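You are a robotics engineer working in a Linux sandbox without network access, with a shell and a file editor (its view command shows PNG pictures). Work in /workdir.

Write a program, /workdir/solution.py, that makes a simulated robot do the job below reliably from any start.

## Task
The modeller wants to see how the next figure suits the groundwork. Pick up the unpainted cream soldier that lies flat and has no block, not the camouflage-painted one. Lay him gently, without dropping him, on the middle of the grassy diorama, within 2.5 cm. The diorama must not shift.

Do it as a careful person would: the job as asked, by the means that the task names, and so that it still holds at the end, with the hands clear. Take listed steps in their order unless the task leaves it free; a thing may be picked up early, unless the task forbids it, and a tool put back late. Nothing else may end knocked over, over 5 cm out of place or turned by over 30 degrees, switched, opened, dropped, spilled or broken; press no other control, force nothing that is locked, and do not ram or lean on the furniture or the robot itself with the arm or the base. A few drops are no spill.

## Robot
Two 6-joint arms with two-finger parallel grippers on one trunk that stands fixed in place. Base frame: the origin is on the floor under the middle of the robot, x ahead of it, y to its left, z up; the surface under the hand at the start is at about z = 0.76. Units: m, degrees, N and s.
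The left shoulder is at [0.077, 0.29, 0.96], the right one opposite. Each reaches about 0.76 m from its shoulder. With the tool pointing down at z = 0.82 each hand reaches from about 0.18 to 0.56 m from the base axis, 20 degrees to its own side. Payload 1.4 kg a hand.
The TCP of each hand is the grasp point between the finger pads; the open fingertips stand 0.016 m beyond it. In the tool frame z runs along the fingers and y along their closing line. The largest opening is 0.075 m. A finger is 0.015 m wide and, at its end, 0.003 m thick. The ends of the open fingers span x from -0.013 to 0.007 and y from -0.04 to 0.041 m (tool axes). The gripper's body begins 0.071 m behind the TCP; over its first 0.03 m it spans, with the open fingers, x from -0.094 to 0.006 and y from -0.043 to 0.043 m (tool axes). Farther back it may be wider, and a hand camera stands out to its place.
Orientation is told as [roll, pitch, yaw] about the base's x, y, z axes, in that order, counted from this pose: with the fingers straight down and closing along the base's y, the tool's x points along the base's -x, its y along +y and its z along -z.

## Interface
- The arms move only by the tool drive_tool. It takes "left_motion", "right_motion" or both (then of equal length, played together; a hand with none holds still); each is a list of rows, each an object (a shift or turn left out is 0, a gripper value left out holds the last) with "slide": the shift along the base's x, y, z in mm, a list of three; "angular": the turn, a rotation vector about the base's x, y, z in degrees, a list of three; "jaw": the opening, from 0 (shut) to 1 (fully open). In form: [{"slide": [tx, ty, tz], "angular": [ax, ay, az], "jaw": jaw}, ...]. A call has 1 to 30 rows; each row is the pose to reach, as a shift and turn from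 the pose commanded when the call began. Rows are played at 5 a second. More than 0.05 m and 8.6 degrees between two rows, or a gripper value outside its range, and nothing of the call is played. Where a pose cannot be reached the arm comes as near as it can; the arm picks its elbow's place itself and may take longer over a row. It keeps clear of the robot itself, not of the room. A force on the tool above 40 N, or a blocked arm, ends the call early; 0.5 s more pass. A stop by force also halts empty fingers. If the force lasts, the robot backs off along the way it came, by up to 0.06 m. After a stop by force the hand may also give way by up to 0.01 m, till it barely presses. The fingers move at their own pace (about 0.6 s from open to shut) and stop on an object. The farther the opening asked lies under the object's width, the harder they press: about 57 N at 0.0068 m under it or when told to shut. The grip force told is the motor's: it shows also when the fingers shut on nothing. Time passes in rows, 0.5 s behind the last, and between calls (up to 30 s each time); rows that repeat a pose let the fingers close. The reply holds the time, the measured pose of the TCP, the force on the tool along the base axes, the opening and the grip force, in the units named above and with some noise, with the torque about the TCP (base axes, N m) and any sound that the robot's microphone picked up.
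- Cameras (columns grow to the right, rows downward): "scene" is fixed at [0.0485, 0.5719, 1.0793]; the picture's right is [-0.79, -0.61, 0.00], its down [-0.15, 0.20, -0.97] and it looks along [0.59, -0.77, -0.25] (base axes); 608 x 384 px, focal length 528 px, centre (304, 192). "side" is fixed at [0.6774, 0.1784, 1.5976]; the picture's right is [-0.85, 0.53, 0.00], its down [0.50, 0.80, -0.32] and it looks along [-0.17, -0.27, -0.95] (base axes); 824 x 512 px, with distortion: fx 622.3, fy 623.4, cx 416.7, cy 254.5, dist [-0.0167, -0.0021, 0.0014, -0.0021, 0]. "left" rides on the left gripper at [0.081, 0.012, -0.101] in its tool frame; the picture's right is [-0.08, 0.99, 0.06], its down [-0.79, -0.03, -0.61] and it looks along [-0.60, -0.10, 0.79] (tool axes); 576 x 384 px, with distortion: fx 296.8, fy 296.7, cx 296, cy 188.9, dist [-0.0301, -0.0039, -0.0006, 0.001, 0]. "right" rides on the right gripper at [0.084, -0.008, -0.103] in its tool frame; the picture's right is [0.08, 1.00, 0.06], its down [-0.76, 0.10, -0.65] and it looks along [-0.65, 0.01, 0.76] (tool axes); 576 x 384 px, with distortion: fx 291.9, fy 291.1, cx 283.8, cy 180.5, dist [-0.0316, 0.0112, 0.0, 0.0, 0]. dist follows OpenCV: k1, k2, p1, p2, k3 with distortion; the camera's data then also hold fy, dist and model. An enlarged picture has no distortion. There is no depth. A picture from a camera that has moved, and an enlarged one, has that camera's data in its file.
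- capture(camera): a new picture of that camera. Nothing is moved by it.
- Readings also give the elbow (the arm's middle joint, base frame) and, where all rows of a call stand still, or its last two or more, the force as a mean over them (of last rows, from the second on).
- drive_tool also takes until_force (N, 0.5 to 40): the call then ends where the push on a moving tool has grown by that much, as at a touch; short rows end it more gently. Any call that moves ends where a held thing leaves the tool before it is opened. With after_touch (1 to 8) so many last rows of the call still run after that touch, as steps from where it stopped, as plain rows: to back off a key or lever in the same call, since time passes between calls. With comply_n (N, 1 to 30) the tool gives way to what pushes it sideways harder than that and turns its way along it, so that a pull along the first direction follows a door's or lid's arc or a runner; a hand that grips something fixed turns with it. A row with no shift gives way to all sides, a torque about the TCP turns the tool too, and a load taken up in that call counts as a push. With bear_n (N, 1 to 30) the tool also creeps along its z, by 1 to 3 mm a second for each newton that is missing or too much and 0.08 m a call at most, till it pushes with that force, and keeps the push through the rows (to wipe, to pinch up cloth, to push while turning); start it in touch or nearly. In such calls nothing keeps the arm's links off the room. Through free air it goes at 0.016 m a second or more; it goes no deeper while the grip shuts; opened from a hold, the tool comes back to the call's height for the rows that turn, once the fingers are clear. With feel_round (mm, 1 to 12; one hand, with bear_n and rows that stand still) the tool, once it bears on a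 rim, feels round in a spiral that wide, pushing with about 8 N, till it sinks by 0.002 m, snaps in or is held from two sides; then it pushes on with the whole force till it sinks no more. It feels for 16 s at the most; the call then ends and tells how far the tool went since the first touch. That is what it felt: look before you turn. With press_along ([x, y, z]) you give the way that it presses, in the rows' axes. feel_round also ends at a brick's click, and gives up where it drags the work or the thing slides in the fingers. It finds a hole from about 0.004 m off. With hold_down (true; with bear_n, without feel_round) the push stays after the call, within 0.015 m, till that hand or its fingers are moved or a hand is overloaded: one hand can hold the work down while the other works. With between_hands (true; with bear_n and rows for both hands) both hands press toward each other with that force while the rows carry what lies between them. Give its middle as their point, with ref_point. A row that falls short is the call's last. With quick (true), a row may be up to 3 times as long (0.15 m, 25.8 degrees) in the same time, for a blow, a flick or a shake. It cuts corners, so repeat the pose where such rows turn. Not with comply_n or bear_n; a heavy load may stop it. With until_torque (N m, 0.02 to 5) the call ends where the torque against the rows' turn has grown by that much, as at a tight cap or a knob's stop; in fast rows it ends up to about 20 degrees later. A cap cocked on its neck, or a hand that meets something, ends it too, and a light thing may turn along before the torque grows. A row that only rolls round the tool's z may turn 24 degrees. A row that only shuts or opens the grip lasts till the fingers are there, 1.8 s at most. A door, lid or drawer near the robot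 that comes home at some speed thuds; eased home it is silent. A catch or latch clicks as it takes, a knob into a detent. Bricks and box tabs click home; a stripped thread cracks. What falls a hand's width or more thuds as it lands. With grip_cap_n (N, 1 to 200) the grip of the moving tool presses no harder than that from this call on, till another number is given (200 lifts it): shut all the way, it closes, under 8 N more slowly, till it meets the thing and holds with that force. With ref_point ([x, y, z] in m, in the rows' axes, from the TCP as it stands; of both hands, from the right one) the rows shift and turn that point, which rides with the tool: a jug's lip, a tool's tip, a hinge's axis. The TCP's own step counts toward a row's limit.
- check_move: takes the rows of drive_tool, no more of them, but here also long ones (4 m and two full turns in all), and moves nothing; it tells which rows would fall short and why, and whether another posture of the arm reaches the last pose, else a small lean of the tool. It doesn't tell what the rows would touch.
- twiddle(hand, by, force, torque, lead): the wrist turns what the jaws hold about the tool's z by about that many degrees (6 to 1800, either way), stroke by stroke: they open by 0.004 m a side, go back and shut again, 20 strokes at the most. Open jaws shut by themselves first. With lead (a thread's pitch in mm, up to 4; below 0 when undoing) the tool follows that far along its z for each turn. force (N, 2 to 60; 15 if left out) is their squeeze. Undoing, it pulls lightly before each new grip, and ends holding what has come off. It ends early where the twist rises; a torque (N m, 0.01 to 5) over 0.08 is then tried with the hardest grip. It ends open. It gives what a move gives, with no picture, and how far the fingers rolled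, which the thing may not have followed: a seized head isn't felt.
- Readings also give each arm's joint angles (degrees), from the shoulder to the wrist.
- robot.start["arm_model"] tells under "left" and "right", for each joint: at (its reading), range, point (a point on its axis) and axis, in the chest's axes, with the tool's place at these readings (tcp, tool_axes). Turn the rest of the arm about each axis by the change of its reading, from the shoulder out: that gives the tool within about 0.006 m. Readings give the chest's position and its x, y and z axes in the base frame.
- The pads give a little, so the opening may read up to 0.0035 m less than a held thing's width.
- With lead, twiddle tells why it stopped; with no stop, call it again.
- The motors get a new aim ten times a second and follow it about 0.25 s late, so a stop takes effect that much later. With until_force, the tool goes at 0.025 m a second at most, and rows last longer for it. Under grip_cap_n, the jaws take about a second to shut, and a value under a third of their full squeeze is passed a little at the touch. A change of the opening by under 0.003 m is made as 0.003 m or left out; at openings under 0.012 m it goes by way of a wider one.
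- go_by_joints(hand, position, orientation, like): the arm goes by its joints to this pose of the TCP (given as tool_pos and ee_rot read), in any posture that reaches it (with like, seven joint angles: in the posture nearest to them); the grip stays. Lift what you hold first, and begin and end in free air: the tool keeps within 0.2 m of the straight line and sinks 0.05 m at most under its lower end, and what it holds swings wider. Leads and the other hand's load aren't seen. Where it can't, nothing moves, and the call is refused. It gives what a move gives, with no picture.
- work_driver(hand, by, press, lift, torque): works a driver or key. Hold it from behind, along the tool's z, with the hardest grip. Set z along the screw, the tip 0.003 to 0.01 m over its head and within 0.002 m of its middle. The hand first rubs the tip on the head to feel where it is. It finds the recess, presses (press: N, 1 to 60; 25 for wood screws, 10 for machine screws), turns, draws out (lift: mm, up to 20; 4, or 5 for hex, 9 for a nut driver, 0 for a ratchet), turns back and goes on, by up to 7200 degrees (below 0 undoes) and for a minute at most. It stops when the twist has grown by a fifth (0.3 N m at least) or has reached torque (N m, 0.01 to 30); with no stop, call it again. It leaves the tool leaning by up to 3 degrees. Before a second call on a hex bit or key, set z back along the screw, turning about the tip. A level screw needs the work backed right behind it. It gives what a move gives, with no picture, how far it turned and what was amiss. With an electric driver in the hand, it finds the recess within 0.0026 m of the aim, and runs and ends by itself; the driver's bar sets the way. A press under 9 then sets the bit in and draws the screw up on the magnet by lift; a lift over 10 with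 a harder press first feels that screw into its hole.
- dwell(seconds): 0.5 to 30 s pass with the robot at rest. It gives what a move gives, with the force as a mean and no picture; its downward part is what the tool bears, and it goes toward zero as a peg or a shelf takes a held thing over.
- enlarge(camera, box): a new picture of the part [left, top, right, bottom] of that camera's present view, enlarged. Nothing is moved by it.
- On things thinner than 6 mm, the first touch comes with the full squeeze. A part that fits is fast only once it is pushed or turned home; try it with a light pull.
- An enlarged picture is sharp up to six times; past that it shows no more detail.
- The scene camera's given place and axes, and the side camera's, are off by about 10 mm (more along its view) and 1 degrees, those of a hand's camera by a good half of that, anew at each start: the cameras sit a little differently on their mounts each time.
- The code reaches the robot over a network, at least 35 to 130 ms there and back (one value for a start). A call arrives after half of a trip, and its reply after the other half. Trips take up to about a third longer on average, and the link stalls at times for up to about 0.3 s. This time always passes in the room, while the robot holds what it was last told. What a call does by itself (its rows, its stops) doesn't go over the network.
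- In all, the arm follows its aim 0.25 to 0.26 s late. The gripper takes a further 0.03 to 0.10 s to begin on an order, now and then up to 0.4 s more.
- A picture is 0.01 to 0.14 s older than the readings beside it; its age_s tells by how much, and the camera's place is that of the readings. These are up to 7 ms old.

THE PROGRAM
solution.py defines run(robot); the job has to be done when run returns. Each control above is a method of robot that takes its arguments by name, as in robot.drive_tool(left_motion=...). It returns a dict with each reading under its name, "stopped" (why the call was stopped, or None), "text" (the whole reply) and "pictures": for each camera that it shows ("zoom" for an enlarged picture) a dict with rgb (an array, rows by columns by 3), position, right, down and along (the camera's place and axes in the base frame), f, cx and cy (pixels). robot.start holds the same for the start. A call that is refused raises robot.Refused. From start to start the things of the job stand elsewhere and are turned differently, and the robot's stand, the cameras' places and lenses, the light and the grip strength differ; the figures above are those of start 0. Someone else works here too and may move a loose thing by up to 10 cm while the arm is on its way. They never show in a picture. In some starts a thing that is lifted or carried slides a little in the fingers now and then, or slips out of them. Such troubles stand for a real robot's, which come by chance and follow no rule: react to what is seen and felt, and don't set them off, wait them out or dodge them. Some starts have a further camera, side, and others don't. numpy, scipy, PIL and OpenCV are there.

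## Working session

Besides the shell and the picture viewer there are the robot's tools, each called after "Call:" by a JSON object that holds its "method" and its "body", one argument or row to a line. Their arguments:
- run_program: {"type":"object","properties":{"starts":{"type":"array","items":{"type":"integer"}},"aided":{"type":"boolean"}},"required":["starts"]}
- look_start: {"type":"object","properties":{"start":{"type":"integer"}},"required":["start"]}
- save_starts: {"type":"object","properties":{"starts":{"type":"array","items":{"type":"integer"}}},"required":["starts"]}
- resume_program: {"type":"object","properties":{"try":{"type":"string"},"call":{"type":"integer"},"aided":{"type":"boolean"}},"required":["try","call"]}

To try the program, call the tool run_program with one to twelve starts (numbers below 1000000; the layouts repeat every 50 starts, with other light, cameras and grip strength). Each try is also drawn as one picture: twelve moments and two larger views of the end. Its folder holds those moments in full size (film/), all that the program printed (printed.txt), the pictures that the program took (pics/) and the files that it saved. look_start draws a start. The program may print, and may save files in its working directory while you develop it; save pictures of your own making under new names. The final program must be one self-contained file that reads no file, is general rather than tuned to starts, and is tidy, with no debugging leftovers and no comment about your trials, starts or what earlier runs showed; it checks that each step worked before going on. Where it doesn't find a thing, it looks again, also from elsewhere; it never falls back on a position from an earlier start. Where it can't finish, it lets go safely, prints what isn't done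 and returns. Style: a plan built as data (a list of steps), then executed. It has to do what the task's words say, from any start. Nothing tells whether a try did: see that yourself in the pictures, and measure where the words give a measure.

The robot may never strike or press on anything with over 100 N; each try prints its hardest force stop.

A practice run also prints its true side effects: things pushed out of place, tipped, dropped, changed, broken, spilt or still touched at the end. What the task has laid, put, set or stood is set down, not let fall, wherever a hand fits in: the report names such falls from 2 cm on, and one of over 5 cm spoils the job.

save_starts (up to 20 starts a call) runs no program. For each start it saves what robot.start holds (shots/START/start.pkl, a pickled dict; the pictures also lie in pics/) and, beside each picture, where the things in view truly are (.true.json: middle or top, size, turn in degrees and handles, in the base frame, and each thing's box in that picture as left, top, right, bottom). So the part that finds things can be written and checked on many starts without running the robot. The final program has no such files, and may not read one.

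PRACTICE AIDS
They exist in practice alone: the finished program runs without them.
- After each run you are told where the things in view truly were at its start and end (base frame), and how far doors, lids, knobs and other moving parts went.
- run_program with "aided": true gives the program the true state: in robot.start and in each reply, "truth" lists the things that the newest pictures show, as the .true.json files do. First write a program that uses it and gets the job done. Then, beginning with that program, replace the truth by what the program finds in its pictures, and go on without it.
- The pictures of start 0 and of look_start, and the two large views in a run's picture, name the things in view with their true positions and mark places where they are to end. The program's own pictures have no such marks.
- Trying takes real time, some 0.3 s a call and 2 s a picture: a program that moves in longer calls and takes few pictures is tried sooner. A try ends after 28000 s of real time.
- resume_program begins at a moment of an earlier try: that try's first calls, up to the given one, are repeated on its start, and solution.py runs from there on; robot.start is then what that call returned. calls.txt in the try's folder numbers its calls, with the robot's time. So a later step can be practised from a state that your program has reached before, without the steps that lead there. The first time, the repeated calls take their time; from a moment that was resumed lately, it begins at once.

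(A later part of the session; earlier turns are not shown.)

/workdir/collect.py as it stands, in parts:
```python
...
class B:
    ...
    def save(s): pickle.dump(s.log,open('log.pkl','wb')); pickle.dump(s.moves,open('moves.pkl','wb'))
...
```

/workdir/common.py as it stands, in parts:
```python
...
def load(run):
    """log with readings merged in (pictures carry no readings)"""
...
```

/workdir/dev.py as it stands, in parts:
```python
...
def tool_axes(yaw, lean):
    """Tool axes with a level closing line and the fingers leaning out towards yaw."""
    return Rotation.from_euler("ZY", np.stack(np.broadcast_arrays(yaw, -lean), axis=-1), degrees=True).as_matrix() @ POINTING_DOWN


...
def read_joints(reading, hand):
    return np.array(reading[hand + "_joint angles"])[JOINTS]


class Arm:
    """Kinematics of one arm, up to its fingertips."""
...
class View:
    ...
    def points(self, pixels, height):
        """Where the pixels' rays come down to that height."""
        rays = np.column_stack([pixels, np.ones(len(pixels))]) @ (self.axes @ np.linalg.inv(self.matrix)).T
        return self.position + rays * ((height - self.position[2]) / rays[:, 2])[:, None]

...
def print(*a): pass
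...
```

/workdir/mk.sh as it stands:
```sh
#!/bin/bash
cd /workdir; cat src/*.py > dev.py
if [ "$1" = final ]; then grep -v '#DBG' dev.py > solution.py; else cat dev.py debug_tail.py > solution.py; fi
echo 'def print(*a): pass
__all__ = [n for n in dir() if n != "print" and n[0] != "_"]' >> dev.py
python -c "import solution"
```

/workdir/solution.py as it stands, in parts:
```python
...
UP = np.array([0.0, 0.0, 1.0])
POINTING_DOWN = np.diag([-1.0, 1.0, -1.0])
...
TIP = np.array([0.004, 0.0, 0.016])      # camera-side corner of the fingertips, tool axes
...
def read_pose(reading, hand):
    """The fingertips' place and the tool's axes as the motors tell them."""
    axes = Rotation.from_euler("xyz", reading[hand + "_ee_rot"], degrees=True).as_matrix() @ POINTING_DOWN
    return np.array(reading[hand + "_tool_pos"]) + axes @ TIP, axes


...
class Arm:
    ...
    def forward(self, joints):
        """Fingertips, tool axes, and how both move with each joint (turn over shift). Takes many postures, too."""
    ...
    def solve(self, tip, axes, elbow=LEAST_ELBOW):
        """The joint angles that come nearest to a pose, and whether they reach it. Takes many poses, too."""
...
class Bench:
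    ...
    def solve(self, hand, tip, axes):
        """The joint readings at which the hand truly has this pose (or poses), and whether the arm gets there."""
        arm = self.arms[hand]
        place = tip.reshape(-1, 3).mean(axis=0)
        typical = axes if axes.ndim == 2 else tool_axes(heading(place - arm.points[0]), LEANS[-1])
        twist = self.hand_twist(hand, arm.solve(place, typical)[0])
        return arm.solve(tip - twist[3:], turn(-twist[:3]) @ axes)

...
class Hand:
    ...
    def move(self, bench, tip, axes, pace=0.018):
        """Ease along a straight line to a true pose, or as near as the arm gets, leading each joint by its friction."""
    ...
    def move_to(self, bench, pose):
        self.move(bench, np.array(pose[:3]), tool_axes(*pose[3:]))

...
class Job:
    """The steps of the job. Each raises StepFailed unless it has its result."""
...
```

```bash
cd /workdir && cat src/f_hand.py src/g_job.py; cat debug_tail.py
```

```text
class Hand:
    """Moves one hand and takes its pictures."""

    def __init__(self, robot, name):
        self.robot, self.name, self.arm = robot, name, Arm(robot.start, name)
        self.reading = robot.start
        self.command = read_pose(robot.start, name)
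        self.camera_offset = None

    @property
    def joints(self):
        return read_joints(self.reading, self.name)

    @property
    def opening(self):
        return self.reading[self.name + "_opening"]

    @property
    def holding(self):
        return self.opening > 0.003 and self.reading[self.name + "_finger_force"] > GRIP_FORCE / 3

    def tip(self, bench):
        """Where the fingertips truly are."""
        return read_pose(self.reading, self.name)[0] + bench.hand_twist(self.name, self.joints)[3:]

    def short_of(self, point, distance):
        return point - distance * towards(heading(point - self.arm.points[0]))

    def drive(self, poses, jaw=None):
        """Command these fingertip poses, a row each."""
        origin, source = self.command
        rows = [{"slide": (1000 * (tip - origin - (axes - source) @ TIP)).tolist(),
                 "angular": np.degrees(turn_between(axes, source)).tolist(),
                 **({} if jaw is None else {"jaw": min(1.0, float(jaw) / FULL_OPENING)})} for tip, axes in poses]
        self.reading = self.robot.drive_tool(**{self.name + "_motion": rows}, grip_cap_n=GRIP_FORCE)
        self.command = poses[-1]
        trouble = self.reading["stopped"] or ("out of reach" in self.reading["text"] and "a pose was out of reach")
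        if trouble:
            self.command = read_pose(self.reading, self.name)
            raise StepFailed(trouble)

    def set_opening(self, opening):
        self.drive([self.command] * 6, opening)

    def move(self, bench, tip, axes, pace=0.018):
        """Ease along a straight line to a true pose, or as near as the arm gets, leading each joint by its friction."""
        here, tool = read_pose(self.reading, self.name)
        goal = bench.solve(self.name, tip, axes)[0]
        tip, axes, _ = self.arm.forward(goal)
        shift, swing = tip - here, turn_between(axes, tool)
        way = max(np.linalg.norm(shift), 0.3 * np.linalg.norm(swing), 0.006 * np.abs(goal - self.joints).max())
        share = (1 - np.cos(np.linspace(0, np.pi, int(np.clip(way / pace + 2, 6, 30)))))[:, None] / 2
        path = self.arm.solve(here + share * shift, turn(share * swing) @ tool, LEAST_ELBOW - 10)[0]
        lead = np.clip(self.arm.solve(*self.command, LEAST_ELBOW - 10)[0] - path[0], -FRICTION, FRICTION)
        poses = []
        for before, joints in zip(path, path[1:]):
            lead = np.clip(lead + 3 * (joints - before), -FRICTION, FRICTION)
            poses.append(self.arm.forward(joints + lead)[:2])
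        self.drive(poses + poses[-1:])
        here, tool = read_pose(self.reading, self.name)
        print("   moved", self.name, len(poses), ((here - tip) * 1000).round(1), self.joints) #DBG
        # The robot does not tell its commanded pose, so a part of each miss is put down to that.
        self.command = self.command[0] + 0.35 * (here - tip), turn(0.35 * turn_between(tool, axes)) @ self.command[1]

    def move_to(self, bench, pose):
        self.move(bench, np.array(pose[:3]), tool_axes(*pose[3:]))

    def rise(self, bench, height):
        twist = bench.hand_twist(self.name, self.joints)
        axes = turn(twist[:3]) @ read_pose(self.reading, self.name)[1]
        self.move(bench, np.r_[self.tip(bench)[:2], height], axes, pace=0.008)

    def sink(self, bench, height):
        """Bring the fingertips down to a height without pressing; returns how far over it they have stopped."""
        log = [] #DBG
        while (gap := self.tip(bench)[2] - height) > 0.0025:
            log.append((gap, read_pose(self.reading, self.name)[0][2] - self.command[0][2])) #DBG
            if read_pose(self.reading, self.name)[0][2] - self.command[0][2] > 0.017:
                print("The sink is blocked", (np.array(log).T * 1000).round(1)) #DBG
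                return gap
            self.drive([(self.command[0] - np.clip(0.4 * gap - 0.001, 0.0012, 0.005) * UP, self.command[1])])
        print("sink gap, lag", (np.array(log).T * 1000).round(1)) #DBG
        # The big joints move in jerks, so the wrist alone makes the last millimetres.
        wrist = self.joints[3]
        log = [] #DBG
        for _ in range(12):
            gap, motion = self.tip(bench)[2] - height, np.radians(self.arm.forward(self.joints)[2][:, 3])
            log.append((gap * 1000, wrist - self.joints[3])) #DBG
            if abs(gap) < 0.0005 or abs(wrist - self.joints[3]) > 1.5:
                break
            nod = np.clip(-gap / motion[5], -0.5, 0.5)
            wrist += nod
            self.drive([(self.command[0] + nod * motion[3:], turn(nod * motion[:3]) @ self.command[1])])
        print("touch gap, lag", np.array(log).T.round(1)) #DBG
        return gap

    def picture(self, box=None):
        rows, columns, _ = self.robot.start["pictures"][self.name]["rgb"].shape
        reply = self.robot.enlarge(camera=self.name, box=box or [0, 0, columns, rows])
        return {**self.reading, "pictures": reply["pictures"]}

    def view(self, box=None):
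        return View(self.picture(box), self.name, self.camera_offset)

    def zoom(self, wide, point, radius):
        """An enlarged view round a point of a wide view from the same pose."""
        size = np.array(wide.rgb.shape[1::-1])
        half = size / 2 * np.clip(2 * wide.matrix[0, 0] * radius / np.linalg.norm(point - wide.position) / size[0], 0.17, 1)
        centre = np.clip(wide.pixels(point), half, size - half)
        view = self.view(np.r_[centre - half, centre + half].round().astype(int).tolist())
        view.set_twist(wide.twist)
        return view


class Job:
    """The steps of the job. Each raises StepFailed unless it has its result."""

    def __init__(self, robot):
        self.hands = {name: Hand(robot, name) for name in HANDS}
        self.arms = {name: hand.arm for name, hand in self.hands.items()}
        self.bench = Bench(self.arms)
        self.lookout = 0
        self.overviews = []
        self.soldier = self.route = self.hand = None
        self.hang = 0.0             # how far the held soldier reaches below TIP
        self.laid = False

    def calibrate(self):
        for spots in BARE_SPOTS:
            for name, hand in self.hands.items():
                if hand.camera_offset is None:
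                    hand.move_to(self.bench, spots[name])
                    pictures = []
                    for opening in (0, FULL_OPENING):
                        hand.set_opening(opening)
                        pictures.append(hand.picture(FINGER_BOX))
                    hand.camera_offset = camera_offset(name, *pictures)
                    print("offset", name, hand.camera_offset) #DBG
        if any(hand.camera_offset is None for hand in self.hands.values()):
            raise StepFailed("a camera does not show its fingertips")

    def not_seen(self, what):
        """The failure for a thing that does not show; the next survey is made from elsewhere."""
        self.lookout = (self.lookout + 1) % len(LOOKOUTS)
        return StepFailed(f"{what} is not to be seen from here")

    def survey(self):
        for name, pose in LOOKOUTS[self.lookout].items():
            self.hands[name].move_to(self.bench, pose)
        self.bench = Bench(self.arms)
        self.overviews = [self.hands[name].view() for name in ("left", "right")]
        if sum(self.bench.add(view) for view in self.overviews) < LEAST_TIES:
            raise self.not_seen("the bench")
        print("survey ties", sum(len(t[1]) for t in self.bench.ties)) #DBG

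    def find_diorama(self):
        for wide in self.overviews:
            diorama = find_diorama(wide, self.bench.height)
            if diorama:
                self.bench.pin_diorama(diorama, wide)
                self.bench.add(self.hands[wide.hand].zoom(wide, diorama.middle, 0.22))
                self.bench.pin_diorama(find_diorama(wide, self.bench.height) or self.bench.diorama, wide)
                print("diorama", wide.hand, self.bench.diorama, np.round(diorama.stats, 2)) #DBG
                return
        raise self.not_seen("the diorama")

    def find_soldier(self):
        guesses = [(fit_soldier(wide, guess), wide) for wide in self.overviews
                   for guess in soldier_guesses(wide, self.bench, *WORK_AREA, 6)]
        for guess, wide in sorted(guesses, key=lambda option: -option[0].likeness)[:5]:
            close = self.hands[wide.hand].zoom(wide, guess.hips, 0.12)
            soldier = fit_soldier(close, guess)
            print("guess", wide.hand, guess, soldier.likeness) #DBG
            if soldier.likeness > LIKENESS:
                self.bench.add(close)
                self.soldier = fit_soldier(close, soldier)
                return
        raise self.not_seen("the cream soldier")

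    def choose(self):
        self.route = choose_route(self.bench, HANDS, self.soldier)
        print(self.route) #DBG
        if self.route is None:
            raise StepFailed("no hand reaches from the soldier to the diorama")
        self.hand, idle = self.hands[self.route.hand], self.hands[OTHER[self.route.hand]]
        side = SIDE[idle.name]
        idle.move_to(self.bench, (0.30, 0.30 * side, 1.07, -30 * side, 25))

    def sight_soldier(self):
        """Find him again from close by, near where he was."""
        view = self.hand.view()
        if self.bench.add(view) < LEAST_TIES:
            raise StepFailed("the close view does not match the survey")
        hips = self.soldier.hips
        guesses = soldier_guesses(view, self.bench, hips - 0.07, hips + 0.07, 2)
        guesses.append(replace(self.soldier, hips=np.r_[hips[:2], self.bench.ground(hips)[0]]))
        soldier = most_alike(fit_soldier(view, guess) for guess in guesses)
        print("sight", soldier, "tip", self.hand.tip(self.bench)) #DBG
        if (soldier.likeness < LIKENESS - 0.05 or level_distance(soldier.hips, hips) > 0.025
                or abs(towards(soldier.yaw + 90) @ towards(self.soldier.yaw)) > 0.25):
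            raise StepFailed("the soldier is no longer where he was")
        self.soldier = soldier

    def stop_short(self, place, yaw, height):
        """Halt before a place with a steep hand: from there the bench looks much as it did in the survey."""
        tip = np.r_[self.hand.short_of(place, 0.055)[:2], self.bench.height + height]
        self.hand.move(self.bench, tip, tool_axes(yaw, LEANS[0]), pace=0.010)

    def grip_pose(self):
        return (self.hand.short_of(self.soldier.hips, DRIFT + 0.001) + HOVER_HEIGHT * UP,
                tool_axes(self.route.grip_yaw, self.route.lean))

    def approach(self):
        self.stop_short(self.soldier.hips, self.route.grip_yaw, 2 * HOVER_HEIGHT)
        self.sight_soldier()
        self.route = choose_route(self.bench, [self.hand.name], self.soldier) or self.route
        print(self.route) #DBG
        room = abs(self.bench.diorama.depth(self.soldier.hips))
        skew = towards(self.route.grip_yaw) @ towards(self.soldier.yaw + 90)
        self.hand.set_opening(np.clip(room + 0.002, 0.025, 0.036) + 0.05 * skew ** 2)
        for tolerance in (0.002, 0.0025, 0.003, 0.005):
            self.hand.move(self.bench, *self.grip_pose(), pace=0.008)
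            self.sight_soldier()
            tip, axes = self.grip_pose()
            miss = tip - self.hand.tip(self.bench)
            if abs(miss @ axes[:, 1]) < tolerance and level_distance(miss, 0) < 2.5 * tolerance:
                return
        raise StepFailed("the fingers do not come over the soldier")

    def grip(self):
        if self.hand.sink(self.bench, self.soldier.hips[2] + GRIP_HEIGHT) > 0.0025:
            raise StepFailed("the fingers met something on their way down")
        self.laid = False
        self.hand.set_opening(0)
        self.hang = self.hand.tip(self.bench)[2] - self.soldier.hips[2]
        print("grip", self.hand.opening, self.hand.reading[self.hand.name + "_finger_force"], (1000 * (self.hand.tip(self.bench) - self.soldier.hips)).round(1)) #DBG
        if not self.hand.holding or self.hand.opening < 0.009:
            raise StepFailed("the fingers do not hold him by his sides")

    def still_held(self):
        if not self.hand.holding:
            raise StepFailed("the soldier has slipped out of the fingers")

    def lift(self):
        self.hand.rise(self.bench, self.bench.height + HOVER_HEIGHT)
        self.still_held()

    def lay_pose(self):
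        """Where the hand hovers for his middle to come down on the spot, leaning a little more to reach a far one."""
        laid = replace(self.soldier, yaw=self.soldier.yaw + self.route.lay_yaw - self.route.grip_yaw)
        hips = self.bench.diorama.middle + self.route.spot + laid.hips - laid.middle
        for short in np.arange(0, 0.03, 0.003):
            for lean in self.route.lean + np.array([0, 2, 4]):
                pose = (np.r_[self.hand.short_of(hips, DRIFT + short)[:2], self.bench.height + HOVER_HEIGHT],
                        tool_axes(self.route.lay_yaw, lean))
                if self.bench.solve(self.hand.name, *pose)[1]:
                    print("   lay pose short", short, "lean", lean) #DBG
                    return pose
        raise StepFailed("the hand does not reach the spot")

    def carry(self):
        self.stop_short(self.lay_pose()[0], self.route.lay_yaw, HOVER_HEIGHT + 0.004)
        self.still_held()
        if self.bench.add(self.hand.view()) < LEAST_TIES:
            raise StepFailed("the view over the diorama does not match the survey")

    def aim(self):
        for tolerance in (0.006, 0.008, 0.015):
            self.hand.move(self.bench, *self.lay_pose(), pace=0.008)
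            self.still_held()
            self.bench.add(self.hand.view())
            print("over", (1000 * (self.hand.tip(self.bench) - self.lay_pose()[0])).round(1), self.hand.opening) #DBG
            if level_distance(self.hand.tip(self.bench), self.lay_pose()[0]) < tolerance:
                return
        raise StepFailed("the hand does not come over the spot")

    def lay(self):
        rest = self.bench.ground(self.hand.tip(self.bench))[0] + self.hang + TUFT_HEIGHT
        try:
            self.hand.sink(self.bench, rest)
            self.still_held()
        except StepFailed:
            if self.hand.tip(self.bench)[2] > rest + 0.005:      # any lower, and he is lying already
                raise
        self.hand.set_opening(self.hand.opening + 0.02)
        if self.hand.holding:
            raise StepFailed("the fingers did not open")
        self.laid = True

    def withdraw(self):
        if self.hand.tip(self.bench)[2] < self.bench.height + 0.07:
            self.hand.rise(self.bench, self.bench.height + 0.08)
        self.hand.move_to(self.bench, LOOKOUTS[self.lookout][self.hand.name])
        self.hand.set_opening(FULL_OPENING)
        self.hand = None

    def check(self):
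        off = level_distance(self.soldier.middle, self.bench.diorama.middle)
        if off > ON_THE_MIDDLE or not self.laid:
            raise StepFailed(f"he is {off * 100:.1f} cm from the middle and has yet to be laid on it")
        print(f"The soldier lies {off * 100:.1f} cm from the middle of the diorama.")

    def let_go(self):
        """Set down whatever is held where it is, and take the hand away."""
        if self.hand and self.hand.holding:
            self.lay()
        if self.hand:
            self.withdraw()


@dataclass
class Step:
    name: str
    action: Callable
    again_from: str = "survey the bench"      # where the plan goes on if this step fails


def build_plan(job):
    return [
        Step("match the cameras to the fingertips", job.calibrate, "match the cameras to the fingertips"),
        Step("survey the bench", job.survey),
        Step("find the diorama", job.find_diorama),
        Step("find the cream soldier", job.find_soldier),
        Step("choose the hand and its way", job.choose),
        Step("bring the fingers over him", job.approach),
        Step("grip him at the hips", job.grip),
        Step("lift him", job.lift),
        Step("carry him over the diorama", job.carry, "survey the result"),
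        Step("bring him over the middle", job.aim, "survey the result"),
        Step("lay him down", job.lay),
        Step("take the hand away", job.withdraw, "survey the result"),
        Step("survey the result", job.survey, "survey the result"),
        Step("find the diorama again", job.find_diorama, "survey the result"),
        Step("find the soldier again", job.find_soldier, "survey the result"),
        Step("see him lie on the middle", job.check, "choose the hand and its way"),
    ]


def run(robot):
    job = Job(robot)
    plan = build_plan(job)
    names = [step.name for step in plan]

    def worked(step):
        try:
            print("--", step.name) #DBG
            step.action()
        except (StepFailed, robot.Refused) as trouble:
            print(f"Could not yet {step.name}: {trouble}.")
            return False
        return True

    at = setbacks = 0
    while at < len(plan) and setbacks < PATIENCE:
        if worked(plan[at]):
            at += 1
        else:
            worked(Step("let go", job.let_go))
            at, setbacks = names.index(plan[at].again_from), setbacks + 1
    if at < len(plan):
        print("Not done: " + "; ".join(names[at:]) + ".")


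import builtins, pickle, time, traceback
np.set_printoptions(suppress=True, linewidth=250, precision=4, legacy='1.25')
_lines = []
def print(*a):
    s = ' '.join(str(x) for x in a); _lines.append(s)
    if ECHO: builtins.print(s)
ECHO = False
class Recorder:
    def __init__(s, robot):
        s.robot, s.start, s.Refused, s.calls = robot, robot.start, robot.Refused, []
        s.T = {t['name']: t for t in robot.start.get('truth', [])}
    def __getattr__(s, name):
        def call(**kw):
            r = getattr(s.robot, name)(**kw); s.calls.append((name, kw, r))
            for t in r.get('truth', []):
                o = s.T.get(t['name'])
                if o and 'centre' in t and np.linalg.norm(np.subtract(t['centre'], o['centre'])) > .0005:
                    print('   TRUTH', len(s.calls), t['name'], t['centre'], t.get('yaw'), t.get('tilt'), 'by', np.subtract(t['centre'], o['centre']))
                s.T[t['name']] = t
            return r
        return call
_run = run
def run(robot):
    r = Recorder(robot); t = time.process_time()
    try: _run(r)
    except Exception: print('CRASH', traceback.format_exc())
    finally:
        pickle.dump((r.start, r.calls), open('calls.pkl', 'wb')); open('out.txt', 'w').write('\n'.join(_lines) + '\n')
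        builtins.print('\n'.join(l[:110] if not l.startswith('CRASH') else l for l in _lines if l.startswith(('Could', 'Not', 'The', 'CRASH'))), 'cpu %.0f' % (time.process_time() - t))
```

```bash
cd /workdir && ls; ls runs | tail -5; cat t_free.py; tail -60 solution.py; cat rep.py
```

```text
all.pkl
collect.py
common.py
debug_tail.py
dev.py
ed.py
exp_base.py
kin.py
mk.sh
mkset.py
pics
rep.py
runs
scatter_tail.py
set.pkl
shots
solution.py
src
start0
t_ba.py
t_calls.py
t_cmd.py
t_creep.py
t_crop.py
t_desc.py
t_dio.py
t_free.py
t_fric.py
t_fric2.py
t_gap.py
t_ik.py
t_pics.py
t_route.py
t_shape.py
t_show.py
t_sol.py
t_surv.py
t_ties.py
t_touch.py
tips.py
touch_tail.py
v
014_start317
014_start323
014_start6030
014_start7037
015_start1000
import sys,glob
from common import *; from dev import *
exec('def plot'+open('t_touch.py').read().split('def plot')[1].split('np.set_print')[0])
ims=[]
for f in sorted(glob.glob(f'runs/{sys.argv[1]}_*/free.pkl')):
  L=pickle.load(open(f,'rb'))
  for tag in dict.fromkeys(l[0] for l in L):
    J,C,T,TC,F,M,t=(np.array([l[k] for l in L if l[0]==tag]) for k in range(1,8))
    cols=[(255,0,0),(0,160,0),(0,0,255)]; pale=[(255,190,190),(170,230,170),(190,190,255)]
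    ims.append(np.vstack([plot([(1000*(TC-T[0])[:,k],pale[k]) for k in range(3)]+[(1000*(T-T[0])[:,k],cols[k]) for k in range(3)],-32,8,4,tag+' %.1fs'%np.diff(t).mean()),plot([(C[:,k+1]-J[0,k+1],pale[k]) for k in range(3)]+[(J[:,k+1]-J[0,k+1],cols[k]) for k in range(3)],-5,5,1,'elbow %.0f'%J[0,2])]))
cv2.imwrite('v/a.png',np.hstack(ims)[...,::-1])
            worked(Step("let go", job.let_go))
            at, setbacks = names.index(plan[at].again_from), setbacks + 1
    if at < len(plan):
        print("Not done: " + "; ".join(names[at:]) + ".")


import builtins, pickle, time, traceback
np.set_printoptions(suppress=True, linewidth=250, precision=4, legacy='1.25')
_lines = []
def print(*a):
    s = ' '.join(str(x) for x in a); _lines.append(s)
    if ECHO: builtins.print(s)
ECHO = False
class Recorder:
    def __init__(s, robot):
        s.robot, s.start, s.Refused, s.calls = robot, robot.start, robot.Refused, []
        s.T = {t['name']: t for t in robot.start.get('truth', [])}
    def __getattr__(s, name):
        def call(**kw):
            r = getattr(s.robot, name)(**kw); s.calls.append((name, kw, r))
            for t in r.get('truth', []):
                o = s.T.get(t['name'])
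                if o and 'centre' in t and np.linalg.norm(np.subtract(t['centre'], o['centre'])) > .0005:
                    print('   TRUTH', len(s.calls), t['name'], t['centre'], t.get('yaw'), t.get('tilt'), 'by', np.subtract(t['centre'], o['centre']))
                s.T[t['name']] = t
            return r
        return call
_run = run
def run(robot):
    r = Recorder(robot); t = time.process_time()
    try: _run(r)
    except Exception: print('CRASH', traceback.format_exc())
    finally:
        pickle.dump((r.start, r.calls), open('calls.pkl', 'wb')); open('out.txt', 'w').write('\n'.join(_lines) + '\n')
        builtins.print('\n'.join(l[:110] if not l.startswith('CRASH') else l for l in _lines if l.startswith(('Could', 'Not', 'The', 'CRASH'))), 'cpu %.0f' % (time.process_time() - t))

def _run(robot):
    job = Job(robot); h = job.hands['right']; b = job.bench; L = []
    job.hands['left'].move_to(b, (0.30, 0.30, 1.07, -30, 25))
    J0 = np.array([25., 57, 41, 36, 105, 15]); P = h.arm.forward(J0)[:2]
    def note(tag): L.append((tag, h.joints, h.arm.solve(*h.command, 20)[0], read_pose(h.reading, 'right')[0], h.command[0], h.reading['right_wrist_force'], h.reading['right_moment'], h.reading['time']))
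    def home(): h.move(b, P[0] + .03 * UP - [.03, 0, 0], P[1]); h.move(b, *P, pace=.008)
    def joint(k, a, rows=1):
        m = np.radians(h.arm.forward(h.joints)[2][:, k]); h.drive([(h.command[0] + s * a * m[3:], turn(s * a * m[:3]) @ h.command[1]) for s in np.arange(1, rows + 1) / rows])
    home()
    for _ in range(30): h.drive([(h.command[0] - .001 * UP, h.command[1])]); note('z1')
    home()
    for _ in range(15): h.drive([(h.command[0] - .002 * s * UP, h.command[1]) for s in (.25, .5, .75, 1)]); note('z2x4')
    home()
    for _ in range(30): joint(1, .1); note('shoulder')
    home()
    for _ in range(15): joint(3, .2); note('nod')
    for _ in range(15): joint(3, -.2); note('nod')
    home()
    for _ in range(12): h.drive([h.command] * 3); note('null')
    home(); pos = np.array(h.reading['right_tool_pos']); rot = h.reading['right_ee_rot']; c = read_pose(h.reading, 'right')
    for k in range(25):
        h.reading = robot.go_by_joints(hand='right', position=(pos - .001 * k * UP).tolist(), orientation=list(rot), like=list(h.reading['right_joint angles'])); h.command = c[0] - .001 * k * UP, c[1]; note('joints')
    print('The', h.reading['text'][:200])
    pickle.dump(L, open('free.pkl', 'wb'))
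import sys,glob,re,pickle,numpy as np
np.set_printoptions(suppress=True,linewidth=220,precision=1)
for d in sorted(glob.glob(f'runs/{sys.argv[1]}_start*')):
    L=open(d+'/out.txt').read(); st,C=pickle.load(open(d+'/calls.pkl','rb'))
    print(d[5:],[f'{h[0]}{l}/{g}' for h,l,g in re.findall(r"hand='(\w+)', lean=(\d+), grip_yaw=(-?\d+)",L)],'like',[x[:4] for x in re.findall(r'sight .*likeness=([\d.]+)',L)],'grip',re.findall(r'\ngrip ([\d.]+) [\d.]+ (.*)',L),'overs',L.count('\nover'),end=' ')
    for g,l in re.findall(r'touch gap, lag \[\[(.*)\]\n \[(.*)\]\]',L): print('t(%s,%s)'%(g.split()[-1],l.split()[-1]),end=' ')
    if 'truth' in st:
        T={t['name']:t for t in st['truth']}; T0=dict(T); held=False
        for n,kw,r in C:
            old=dict(T); T.update({t['name']:t for t in r.get('truth',[])})
            for k in T: T0.setdefault(k,T[k])
            if n=='drive_tool':
                h='left' if 'left_motion' in kw else 'right'; now=r[h+'_opening']>.003 and r[h+'_finger_force']>5
                if held and not now: print('release',1000*np.subtract(T['unpainted figurine']['centre'],old['unpainted figurine']['centre']),end=' ')
                held=now
        print('off',1000*np.subtract(T['unpainted figurine']['centre'],T['grassy diorama']['centre'])[:2],'moved',{k:(1000*np.subtract(T[k]['centre'],T0[k]['centre'])).round().tolist() for k in T if k!='unpainted figurine' and 'centre' in T[k] and np.abs(np.subtract(T[k]['centre'],T0[k]['centre'])).max()>(.0005 if 'dio' in k else .0015)},end='')
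    print()
```

```bash
cd /workdir && cat > /tmp/f.py <<'E'
import sys; sys.path.insert(0,'/workdir')
from common import *; from dev import *
np.set_printoptions(suppress=True,linewidth=220,precision=2)
L=pickle.load(open('runs/015_start1000/free.pkl','rb'))
for tag in ('shoulder','joints'):
    print(tag)
    for l in [l for l in L if l[0]==tag][:26]: print(l[1], l[2], (1000*(l[3]-l[4])).round(1), l[5])
E
python /tmp/f.py; grep -n "go_by" runs/015_start1000/calls.txt | head -3; cat runs/015_start1000/out.txt | tail -5
```

```text
shoulder
[ 25.1  56.3  42.2  34.9 104.9  14.9] [ 24.8   57.5   40.99  36.04 104.69  14.63] [-0.1  2.9  7.3] [-6.4, -3.3, -0.5]
[ 25.   56.6  41.6  35.6 104.9  14.9] [ 24.8   57.6   40.98  36.04 104.69  14.63] [-0.6  2.   7.1] [-8.0, -3.7, -1.7]
[ 25.   57.   41.2  35.7 104.9  14.9] [ 24.8   57.71  40.96  36.05 104.69  14.63] [0.6 2.  7.4] [-9.2, -3.9, -1.3]
[ 25.   57.   41.2  35.6 104.9  14.9] [ 24.8   57.82  40.95  36.05 104.69  14.63] [1.  1.9 8.7] [-1.4, -0.5, 0.5]
[ 25.   57.   41.5  35.4 104.9  14.9] [ 24.8   57.92  40.94  36.06 104.69  14.63] [1.  2.3 8.2] [1.6, 0.7, 1.7]
[ 25.1  57.2  41.3  35.7 104.9  14.9] [ 24.8   58.03  40.93  36.06 104.69  14.63] [-0.6  3.1  6.8] [0.7, -0.3, 0.2]
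[ 25.   57.4  41.3  35.7 104.9  14.9] [ 24.8   58.14  40.91  36.07 104.69  14.63] [0.1 1.9 6.1] [-9.1, -4.2, -1.2]
[ 25.   57.4  41.6  35.5 104.9  14.8] [ 24.8   58.24  40.9   36.07 104.7   14.63] [0.  2.1 5.7] [-5.4, -2.2, 0.3]
[ 25.   57.6  41.4  35.8 104.8  14.9] [ 24.8   58.35  40.89  36.08 104.7   14.63] [-0.8  2.   5.5] [-15.1, -7.5, -3.5]
[ 25.   57.6  41.4  35.8 104.8  14.8] [ 24.8   58.45  40.88  36.08 104.7   14.63] [-0.1  1.5  6.4] [5.0, 2.4, 0.7]
[ 24.9  57.6  41.4  35.7 104.8  14.8] [ 24.8   58.56  40.87  36.09 104.7   14.63] [0.3 1.7 7.5] [1.4, 1.1, 2.4]
[ 24.9  57.6  41.4  35.6 104.8  14.8] [ 24.8   58.67  40.86  36.09 104.7   14.63] [0.5 1.7 8.6] [0.3, 1.2, 1.2]
[ 25.   58.   41.7  35.5 104.9  14.8] [ 24.8   58.77  40.85  36.1  104.7   14.63] [-0.3  1.8  4.2] [-12.1, -5.2, -3.3]
[ 25.1  57.9  41.7  35.4 104.8  14.8] [ 24.8   58.88  40.84  36.1  104.7   14.63] [-0.2  2.9  6.4] [7.8, 3.7, 2.7]
[ 25.   58.   41.7  35.4 104.8  14.8] [ 24.8   58.98  40.83  36.11 104.7   14.63] [0.1 2.  6.8] [1.9, 1.5, 2.1]
[ 24.9  58.   42.4  35.1 104.8  14.8] [ 24.8   59.09  40.82  36.11 104.7   14.63] [-0.8  0.8  3.1] [-12.1, -6.5, -2.9]
[ 25.   58.   42.4  35.1 104.8  14.8] [ 24.8   59.19  40.81  36.12 104.7   14.63] [-1.   1.5  4.6] [-1.5, -0.5, -0.5]
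[ 25.   58.   42.4  35.1 104.8  14.8] [ 24.8   59.3   40.8   36.12 104.7   14.63] [-0.9  1.5  5.4] [-5.7, -2.7, -0.8]
[ 24.9  58.2  42.   35.5 104.8  14.8] [ 24.8   59.4   40.79  36.13 104.7   14.63] [-0.8  1.2  5.6] [-9.1, -2.8, -1.8]
[ 25.   58.3  42.   35.5 104.8  14.8] [ 24.8   59.51  40.78  36.13 104.7   14.63] [-0.9  1.1  5.8] [-7.2, -4.3, -0.9]
[ 25.   58.3  42.   35.5 104.8  14.8] [ 24.8   59.61  40.77  36.14 104.7   14.63] [-0.8  1.3  6.9] [-5.4, -2.5, 0.3]
[ 25.   58.3  42.   35.4 104.8  14.8] [ 24.8   59.72  40.76  36.14 104.7   14.63] [-0.6  1.3  8. ] [-3.3, -2.2, 0.2]
[ 24.9  58.8  41.5  35.7 104.8  14.8] [ 24.8   59.83  40.74  36.15 104.7   14.63] [-0.   1.2  7. ] [4.6, 2.5, 1.6]
[ 25.   58.8  41.8  35.5 104.8  14.8] [ 24.8   59.93  40.73  36.15 104.7   14.63] [-0.2  1.7  6.9] [2.2, 1.1, 1.2]
[ 25.   58.8  42.1  35.3 104.8  14.8] [ 24.8   60.04  40.72  36.16 104.7   14.63] [-0.5  1.   5.7] [-4.3, -3.1, 1.0]
[ 24.9  59.1  41.7  35.7 104.8  14.8] [ 24.8   60.15  40.71  36.16 104.7   14.63] [-0.7  0.8  6.4] [-9.3, -3.8, -0.7]
joints
[ 25.2  57.4  39.5  36.7 105.4  15.1] [ 25.14  57.32  39.67  36.83 105.27  14.99] [0.7 0.8 0.2] [2.4, 1.3, 0.2]
[ 25.2  57.4  39.5  36.7 105.4  15. ] [ 25.14  57.26  40.    36.55 105.27  14.99] [0.7 0.8 1. ] [3.8, 1.7, 0.7]
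[ 25.2  57.4  39.7  36.7 105.4  15. ] [ 25.14  57.21  40.33  36.27 105.27  14.99] [0.1 0.8 0.7] [4.8, 2.1, 2.0]
[ 25.2  57.4  40.5  36.3 105.4  15. ] [ 25.14  57.16  40.66  36.   105.27  14.99] [-1.   0.1 -2.9] [5.0, 2.6, 1.4]
[ 25.2  57.4  40.8  36.  105.4  15. ] [ 25.14  57.11  40.98  35.73 105.27  14.99] [-0.9  0.2 -3. ] [5.5, 3.0, 2.0]
[ 25.2  57.5  40.9  35.8 105.4  15. ] [ 25.14  57.06  41.29  35.46 105.27  14.99] [-0.6  0.2 -2.9] [4.7, 3.1, 1.2]
[ 25.2  57.5  40.9  35.8 105.4  15. ] [ 25.14  57.02  41.6   35.19 105.27  14.99] [-0.5  0.3 -1.6] [5.0, 2.7, 0.4]
[ 25.2  57.5  41.6  35.3 105.3  15. ] [ 25.14  56.98  41.91  34.93 105.27  14.99] [-0.7 -0.2 -4.2] [8.4, 3.4, 2.5]
[ 25.2  57.5  42.   35.  105.4  15. ] [ 25.14  56.94  42.21  34.67 105.27  14.99] [-0.9 -0.1 -5.2] [6.8, 2.8, 0.8]
[ 25.2  57.5  42.4  34.7 105.4  15. ] [ 25.14  56.9   42.5   34.41 105.27  14.99] [-1.2 -0.2 -6.1] [6.6, 4.4, 1.4]
[ 25.2  57.5  42.4  34.7 105.4  15.1] [ 25.14  56.87  42.79  34.15 105.27  14.99] [-1.3  0.1 -5.5] [2.2, 1.4, 0.4]
[ 25.2  57.4  43.2  34.  105.4  15. ] [ 25.14  56.84  43.08  33.89 105.27  14.99] [-1.4 -0.  -7.4] [7.1, 3.9, 0.7]
[ 25.2  57.4  43.2  34.  105.4  15.1] [ 25.14  56.81  43.36  33.64 105.27  14.99] [-1.4 -0.  -6.5] [6.6, 4.1, 1.1]
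[ 25.2  57.4  43.2  33.9 105.4  15.1] [ 25.14  56.79  43.64  33.39 105.27  14.99] [-1.1  0.3 -5.3] [5.7, 3.4, 1.2]
[ 25.2  57.4  43.5  33.6 105.4  15. ] [ 25.14  56.76  43.91  33.14 105.27  14.99] [-1.  0. -6.] [9.5, 5.2, 1.9]
[ 25.2  57.5  43.7  33.5 105.4  15.1] [ 25.14  56.74  44.18  32.9  105.27  14.99] [-1.3  0.3 -6.3] [4.2, 2.3, 0.0]
[ 25.2  57.4  44.5  32.9 105.4  15.1] [ 25.14  56.72  44.44  32.65 105.27  14.99] [-1.6 -0.1 -8.1] [7.1, 3.4, 0.9]
[ 25.2  57.4  44.5  32.8 105.4  15.1] [ 25.14  56.7   44.71  32.41 105.27  14.99] [-1.4  0.2 -7.2] [4.8, 3.0, 0.5]
[ 25.2  57.3  45.1  32.3 105.4  15.1] [ 25.14  56.68  44.96  32.16 105.27  14.99] [-1.7 -0.3 -8.4] [6.0, 3.6, 0.7]
[ 25.2  57.3  45.1  32.2 105.4  15. ] [ 25.14  56.67  45.22  31.92 105.27  14.99] [-1.3 -0.2 -7.1] [9.6, 4.4, 2.0]
[ 25.2  57.4  45.4  31.9 105.4  15.1] [ 25.14  56.66  45.47  31.69 105.27  14.99] [-1.6 -0.1 -8. ] [8.0, 3.8, 1.1]
[ 25.2  57.4  45.4  31.9 105.4  15.1] [ 25.14  56.64  45.72  31.45 105.27  14.99] [-1.7  0.1 -7.3] [4.9, 2.4, 0.6]
[ 25.2  57.3  46.1  31.4 105.4  15.1] [ 25.14  56.64  45.96  31.21 105.27  14.99] [-1.8 -0.2 -8.4] [8.3, 4.5, 1.1]
[ 25.2  57.3  46.1  31.4 105.4  15.1] [ 25.14  56.63  46.2   30.98 105.27  14.99] [-1.8 -0.4 -7.8] [0.8, 0.6, -0.9]
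[ 25.2  57.3  46.3  31.1 105.4  15.1] [ 25.14  56.62  46.44  30.75 105.27  14.99] [-1.4  0.1 -6.8] [7.4, 3.5, 0.4]
131:131 141.4 s go_by_joints
132:132 142.2 s go_by_joints
133:133 143.0 s go_by_joints
left_wrist_force: [0.3, -0.4, -0.7]
left_moment: [0.08, -0.03, 0.05]
left_opening: 0.0749
left_finger_force: 0.3
le
```

```bash
cd /workdir && cat > free_tail.py <<'E'

def _run(robot):
    job = Job(robot); h = job.hands['right']; b = job.bench; L = []
    job.hands['left'].move_to(b, (0.30, 0.30, 1.07, -30, 25))
    J0 = np.array([25., 57, 41, 36, 105, 15]); P = h.arm.forward(J0)[:2]
    def note(tag): L.append((tag, h.joints, h.arm.solve(*h.command, 20)[0], read_pose(h.reading, 'right')[0], h.command[0], h.reading['right_wrist_force'], h.reading['right_moment'], h.reading['time']))
    def home(): h.move(b, P[0] + .03 * UP - [.03, 0, 0], P[1]); h.move(b, *P, pace=.008)
    def gbj(J):
        tip, axes, _ = h.arm.forward(J)
        rot = Rotation.from_matrix(axes @ POINTING_DOWN).as_euler('xyz', degrees=True)
        h.reading = robot.go_by_joints(hand='right', position=(tip - axes @ TIP).tolist(), orientation=rot.tolist(), like=np.insert(J, 2, 0).tolist()); h.command = tip, axes
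    home(); J = J0.copy()
    for k in range(30): J[1] += .1; gbj(J); note('shoulder')
    for k in range(20): J[1] -= .1; gbj(J); note('shoulder')
    home(); J = J0.copy()
    for k in range(20): J[3] += .2; gbj(J); note('nod')
    for k in range(20): J[3] -= .2; gbj(J); note('nod')
    home(); J = J0.copy()
    for k in range(20): J[2] += .15; gbj(J); note('elbow')
    for k in range(20): J[2] -= .15; gbj(J); note('elbow')
    pickle.dump(L, open('free.pkl', 'wb'))
E
./mk.sh && cat free_tail.py >> solution.py
```

```text
(no output)
```

Call:
{"method": "run_program", "body": {
  "starts": [1000],
  "aided": true
}}

```text
start 1000: the program ran to its end; ended at 123 s after 137 calls; force stops 0; side effects: none; picture: runs/016_start1000/film.png
truly, at the start (base frame, m): unpainted figurine middle [0.657, -0.081, 0.768], turned -93.0 degrees; grassy diorama middle [0.616, 0.11, 0.771], turned 86.0 degrees; decal water dish middle [0.497, -0.368, 0.773], turned -75.0 degrees; sand decal sheet middle [0.638, -0.173, 0.763], its own corners [[0.576, -0.112, 0.763], [0.566, -0.219, 0.763], [0.702, -0.232, 0.763], [0.711, -0.141, 0.763]], 100% lying open; green decal sheet middle [0.664, -0.188, 0.764], its own corners [[0.596, -0.117, 0.765], [0.584, -0.242, 0.765], [0.732, -0.257, 0.764], [0.745, -0.132, 0.764]], 100% lying open; blue paper towel middle [0.669, -0.039, 0.763], its own corners [[0.572, 0.248, 0.763], [0.518, -0.301, 0.763], [0.748, -0.324, 0.763], [0.831, 0.222, 0.763]], 100% lying open; red round paint brush middle [0.659, 0.314, 0.762], turned -5.0 degrees; camouflaged figurine middle [0.74, -0.11, 0.794], turned -135.0 degrees; blue mop dusting brush middle [0.661, 0.339, 0.764], turned -6.0 degrees; water warmer switch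 middle [0.511, -0.48, 0.782], turned to -7.0 degrees (shut -7.0, open 7.0); black flat pigment brush middle [0.663, 0.364, 0.763], turned -7.0 degrees; mixing cup middle [0.63, -0.419, 0.778], turned -67.0 degrees; yellow liner brush middle [0.666, 0.389, 0.762], turned -6.0 degrees; green craft mat middle [0.749, -0.02, 0.761], turned -96.0 degrees; tank crew box lid middle [0.813, -0.157, 0.872], turned to -0.0 degrees (shut 0.0, open 170.0)
truly, at the end (base frame, m): unpainted figurine middle [0.657, -0.081, 0.768], turned -93.0 degrees; grassy diorama middle [0.616, 0.11, 0.771], turned 86.0 degrees; blue paper towel middle [0.669, -0.039, 0.763], its own corners [[0.572, 0.248, 0.763], [0.518, -0.301, 0.763], [0.748, -0.324, 0.763], [0.831, 0.222, 0.763]], 100% lying open; camouflaged figurine middle [0.74, -0.11, 0.794], turned -135.0 degrees; tank crew box lid middle [0.813, -0.157, 0.872], turned to -0.0 degrees (shut 0.0, open 170.0); sand decal sheet middle [0.638, -0.173, 0.763], its own corners [[0.576, -0.112, 0.763], [0.566, -0.219, 0.763], [0.702, -0.232, 0.763], [0.711, -0.141, 0.763]], 100% lying open; green craft mat middle [0.749, -0.02, 0.761], turned -96.0 degrees; green decal sheet middle [0.664, -0.188, 0.764], its own corners [[0.596, -0.117, 0.765], [0.584, -0.242, 0.765], [0.732, -0.257, 0.764], [0.745, -0.132, 0.764]], 100% lying open; rust jar lid middle [0.814, -0.068, 0.799], turned -94.0 degrees; dry mud jar lid middle [0.823, -0.029, 0.799], turned -99.0 degrees; tank crew box middle [0.815, -0.157, 0.818], turned -110.0 degrees; rust pigment jar middle [0.816, -0.068, 0.779], turned -94.0 degrees; dry mud pigment jar middle [0.824, -0.029, 0.779], turned -99.0 degrees; dark earth jar lid middle [0.83, 0.017, 0.799], turned -89.0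 degrees; dark earth pigment jar middle [0.831, 0.017, 0.779], turned -89.0 degrees; softener cap middle [0.868, 0.083, 0.811], turned -93.0 degrees
truly, parts that move: water warmer switch turns from -7 (shut) to 7 (open) degrees: -7 at the start, -7 to -7 on the way, -7 at the end; tank crew box lid turns from 0 (shut) to 170 (open) degrees: -0 at the start, -0 to -0 on the way, -0 at the end
 cpu 1
```

```bash
cd /workdir && python t_free.py 016
```

```text
(no output)
```

View /workdir/v/a.png

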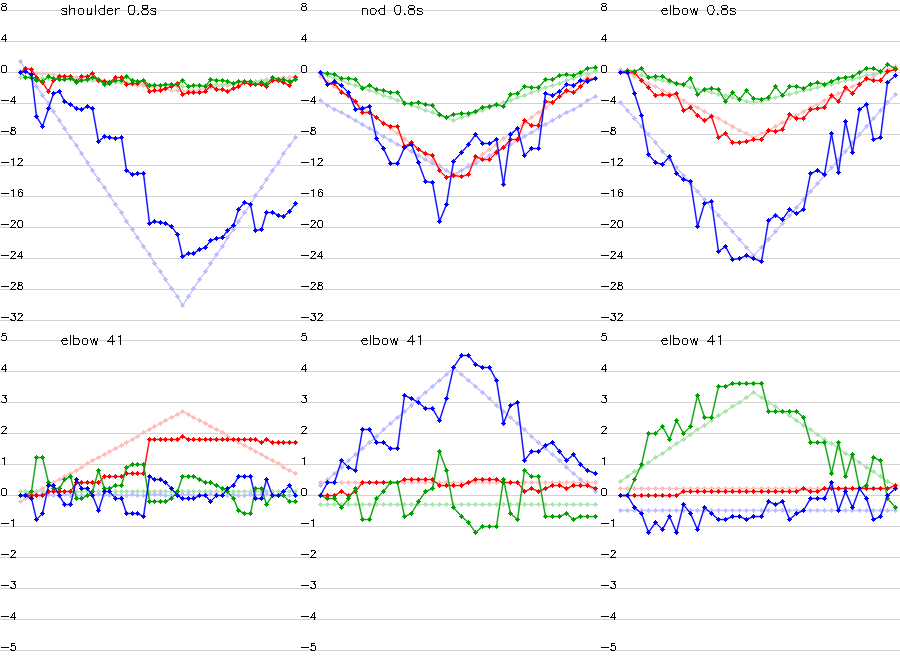

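```bash
cd /workdir && cat > t_jerk.py <<'E'
import sys,glob
from common import *; from dev import *
np.set_printoptions(suppress=True,linewidth=220,precision=1)
R=[]
for d in sorted(sum([glob.glob(f'runs/{a}_*/calls.pkl') for a in sys.argv[1:]],[])):
    st,C=pickle.load(open(d,'rb')); prev=None
    for n,kw,r in C:
        if n!='drive_tool': continue
        h='left' if 'left_motion' in kw else 'right'; rows=kw[h+'_motion']
        if prev is not None and len(rows)==1:
            dz=1000*(read_pose(r,h)[0]-read_pose(prev,h)[0])[2]; nod=np.linalg.norm(rows[0]['angular'])>1e-3
            J=read_joints(r,h); R.append((J[2],nod,rows[0]['slide'][2],dz,(J-read_joints(prev,h))[2]))
        prev=r
R=np.array(R); np.save('/tmp/R.npy',R)
for nod in (0,1):
  for lo in range(30,100,6):
    m=(R[:,1]==nod)&(R[:,0]>=lo)&(R[:,0]<lo+6)&(R[:,2]<0)&(R[:,2]>-1.6)
    if m.sum()>4: print('nod' if nod else 'z',lo,m.sum(),'cmd %.1f'%R[m,2].mean(),'dz pct',np.percentile(R[m,3],[0,5,25,50,75,95,100]),'elbow sd %.2f'%R[m,4].std())
E
python t_jerk.py 011 012 013 014
```

```text
z 36 5 cmd -1.2 dz pct [-3.  -2.8 -1.7 -1.2  0.8  1.1  1.2] elbow sd 0.17
z 42 51 cmd -1.4 dz pct [-5.6 -3.4 -1.9 -0.8 -0.1  0.4  0.8] elbow sd 0.28
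z 48 31 cmd -1.2 dz pct [-4.9 -3.8 -2.2 -1.  -0.7  0.   0.3] elbow sd 0.14
z 78 20 cmd -1.4 dz pct [-3.4 -3.3 -2.2 -0.7 -0.4  0.   0.2] elbow sd 0.08
z 84 37 cmd -1.3 dz pct [-2.5 -2.4 -1.7 -1.2 -0.5 -0.1  0. ] elbow sd 0.06
z 90 19 cmd -1.4 dz pct [-2.  -1.8 -1.6 -1.3 -0.3  0.1  0.3] elbow sd 0.07
z 96 13 cmd -1.3 dz pct [-2.9 -2.3 -1.7 -1.3 -0.7 -0.1 -0.1] elbow sd 0.09
nod 42 10 cmd -0.7 dz pct [-3.1 -3.  -2.6 -2.  -0.7  0.1  0.2] elbow sd 0.43
nod 48 13 cmd -1.0 dz pct [-3.9 -3.6 -2.  -1.  -0.6  0.4  0.7] elbow sd 0.31
nod 54 11 cmd -0.9 dz pct [-1.2 -1.  -0.7 -0.4  0.   0.7  1.1] elbow sd 0.16
nod 84 11 cmd -1.0 dz pct [-3.4 -3.4 -2.3 -1.3 -0.7 -0.5 -0.4] elbow sd 0.26
```

```bash
cd /workdir && cat common.py | head -40; cat t_route.py; cat > /tmp/e.py <<'E'
import sys,glob; sys.path.insert(0,'/workdir')
from common import *; from dev import *
st,C=pickle.load(open('runs/011_start102/calls.pkl','rb')) if glob.glob('runs/011_start102') else pickle.load(open(glob.glob('runs/011_*/calls.pkl')[0],'rb'))
a=Arm(st,'right'); print(a.points.round(3), a.limits)
for r in np.arange(.46,.66,.02):
    print('%.2f'%r,[ (l,[int(a.solve(np.array([.077+r,-.29,z]),tool_axes(0,l),5)[0][2]) for z in (.768,.80)]) for l in (20,28,32,36,39,42,46)])
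E
python /tmp/e.py
```

```text
import json,glob,pickle,numpy as np
def truth(s):
    T={}
    for f in glob.glob(f'shots/{s}/pics/*.true.json'):
        for t in json.load(open(f))['things']: T[t['name']]=t
    return T
def start(s): return pickle.load(open(f'shots/{s}/start.pkl','rb'))
import cv2
def montage(ims,name,cols=3,size=None):
    size=size or (576,384)
    ims=[cv2.resize(i if i.ndim==3 else np.dstack([i]*3),size,interpolation=cv2.INTER_AREA) for i in ims]
    while len(ims)%cols: ims.append(np.zeros_like(ims[0]))
    cv2.imwrite(name,np.vstack([np.hstack(ims[i:i+cols]) for i in range(0,len(ims),cols)])[:,:,::-1])
def load(run):
    """log with readings merged in (pictures carry no readings)"""
    from scipy.spatial.transform import Rotation as Rot
    L=pickle.load(open(f'runs/{run}/log.pkl','rb')); M=pickle.load(open(f'runs/{run}/moves.pkl','rb'))
    st=L[0][1]; R=lambda r,h: Rot.from_euler('xyz',r[h+'_ee_rot'],degrees=True).as_matrix()
    loc={h:R(st,h).T@(st['pictures'][h]['position']-st[h+'_tool_pos']) for h in('left','right')}
    out={'start':st}; i0=0
    for k,r in L[1:]:
        p=r['pictures']['zoom']['position']
        c=[(np.linalg.norm(m[3][h+'_tool_pos']+R(m[3],h)@loc[h]-p),i,h) for i,m in enumerate(M) for h in loc if i>=i0 and (not k.startswith('open') or m[3][h+'_opening']>.07)]
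        if k=='touch': c=[x for x in c if M[x[1]][3][x[2]+'_opening']>.03]
        d,i,h=min([x for x in c if x[0]<min(c)[0]+.0004],key=lambda x:x[1]); i0=i
        out[k]={**M[i][3],**r,'hand':h}
    return out
from common import *; from dev import *; import time
for s in range(50):
    T=truth(s); st=start(s); A={h:Arm(st,h) for h in HANDS}
    f,d=T['unpainted figurine'],T['grassy diorama']; z=T['blue paper towel']['centre'][2]
    so=Soldier(np.r_[f['centre'][:2],z]+[0,.004,0],f['yaw']+90,1); D=Diorama(np.r_[d['centre'][:2],z+.013],d['yaw'])
    t=time.time(); r=choose_route(A,so,D)
    print(s,r.hand[0],r.lean,int(r.grip_turn),(r.spot[:2]*1000).round(),round(r.yaw),'cam %d side %d'%(1000*D.depth(so.hips-.13*towards(so.yaw+r.grip_turn)),1000*D.depth(so.hips)),'%.1fs'%(time.time()-t),end=' | ' if s%2==0 else '\n')
[[ 0.06  -0.3    0.919]
 [ 0.077 -0.289  0.96 ]
 [ 0.14  -0.25   1.213]
 [ 0.355 -0.118  1.212]
 [ 0.389 -0.097  1.138]
 [ 0.355 -0.118  1.103]] [[-148.  173.]
 [ -88.  118.]
 [   2.  175.]
 [ -88.   88.]
 [   2.  178.]
 [-118.  118.]]
0.46 [(20, [84, 82]), (28, [97, 95]), (32, [103, 101]), (36, [108, 107]), (39, [112, 111]), (42, [116, 115]), (46, [120, 119])]
0.48 [(20, [77, 74]), (28, [91, 88]), (32, [97, 95]), (36, [102, 101]), (39, [106, 105]), (42, [110, 109]), (46, [115, 114])]
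0.50 [(20, [68, 65]), (28, [83, 81]), (32, [90, 88]), (36, [96, 94]), (39, [100, 99]), (42, [104, 103]), (46, [109, 108])]
0.52 [(20, [57, 54]), (28, [75, 73]), (32, [82, 80]), (36, [89, 87]), (39, [93, 92]), (42, [98, 96]), (46, [103, 102])]
0.54 [(20, [43, 38]), (28, [66, 63]), (32, [74, 72]), (36, [81, 80]), (39, [86, 85]), (42, [91, 89]), (46, [96, 95])]
0.56 [(20, [5, 5]), (28, [55, 52]), (32, [65, 62]), (36, [73, 71]), (39, [78, 77]), (42, [83, 82]), (46, [89, 88])]
0.58 [(20, [27, 20]), (28, [40, 35]), (32, [53, 51]), (36, [63, 61]), (39, [70, 68]), (42, [75, 74]), (46, [82, 81])]
0.60 [(20, [22, 20]), (28, [28, 22]), (32, [38, 33]), (36, [52, 49]), (39, [60, 57]), (42, [66, 64]), (46, [73, 72])]
0.62 [(20, [20, 12]), (28, [25, 5]), (32, [5, 20]), (36, [35, 29]), (39, [46, 44]), (42, [55, 53]), (46, [64, 63])]
0.64 [(20, [12, 12]), (28, [20, 12]), (32, [23, 5]), (36, [27, 10]), (39, [22, 13]), (42, [40, 37]), (46, [52, 51])]
```

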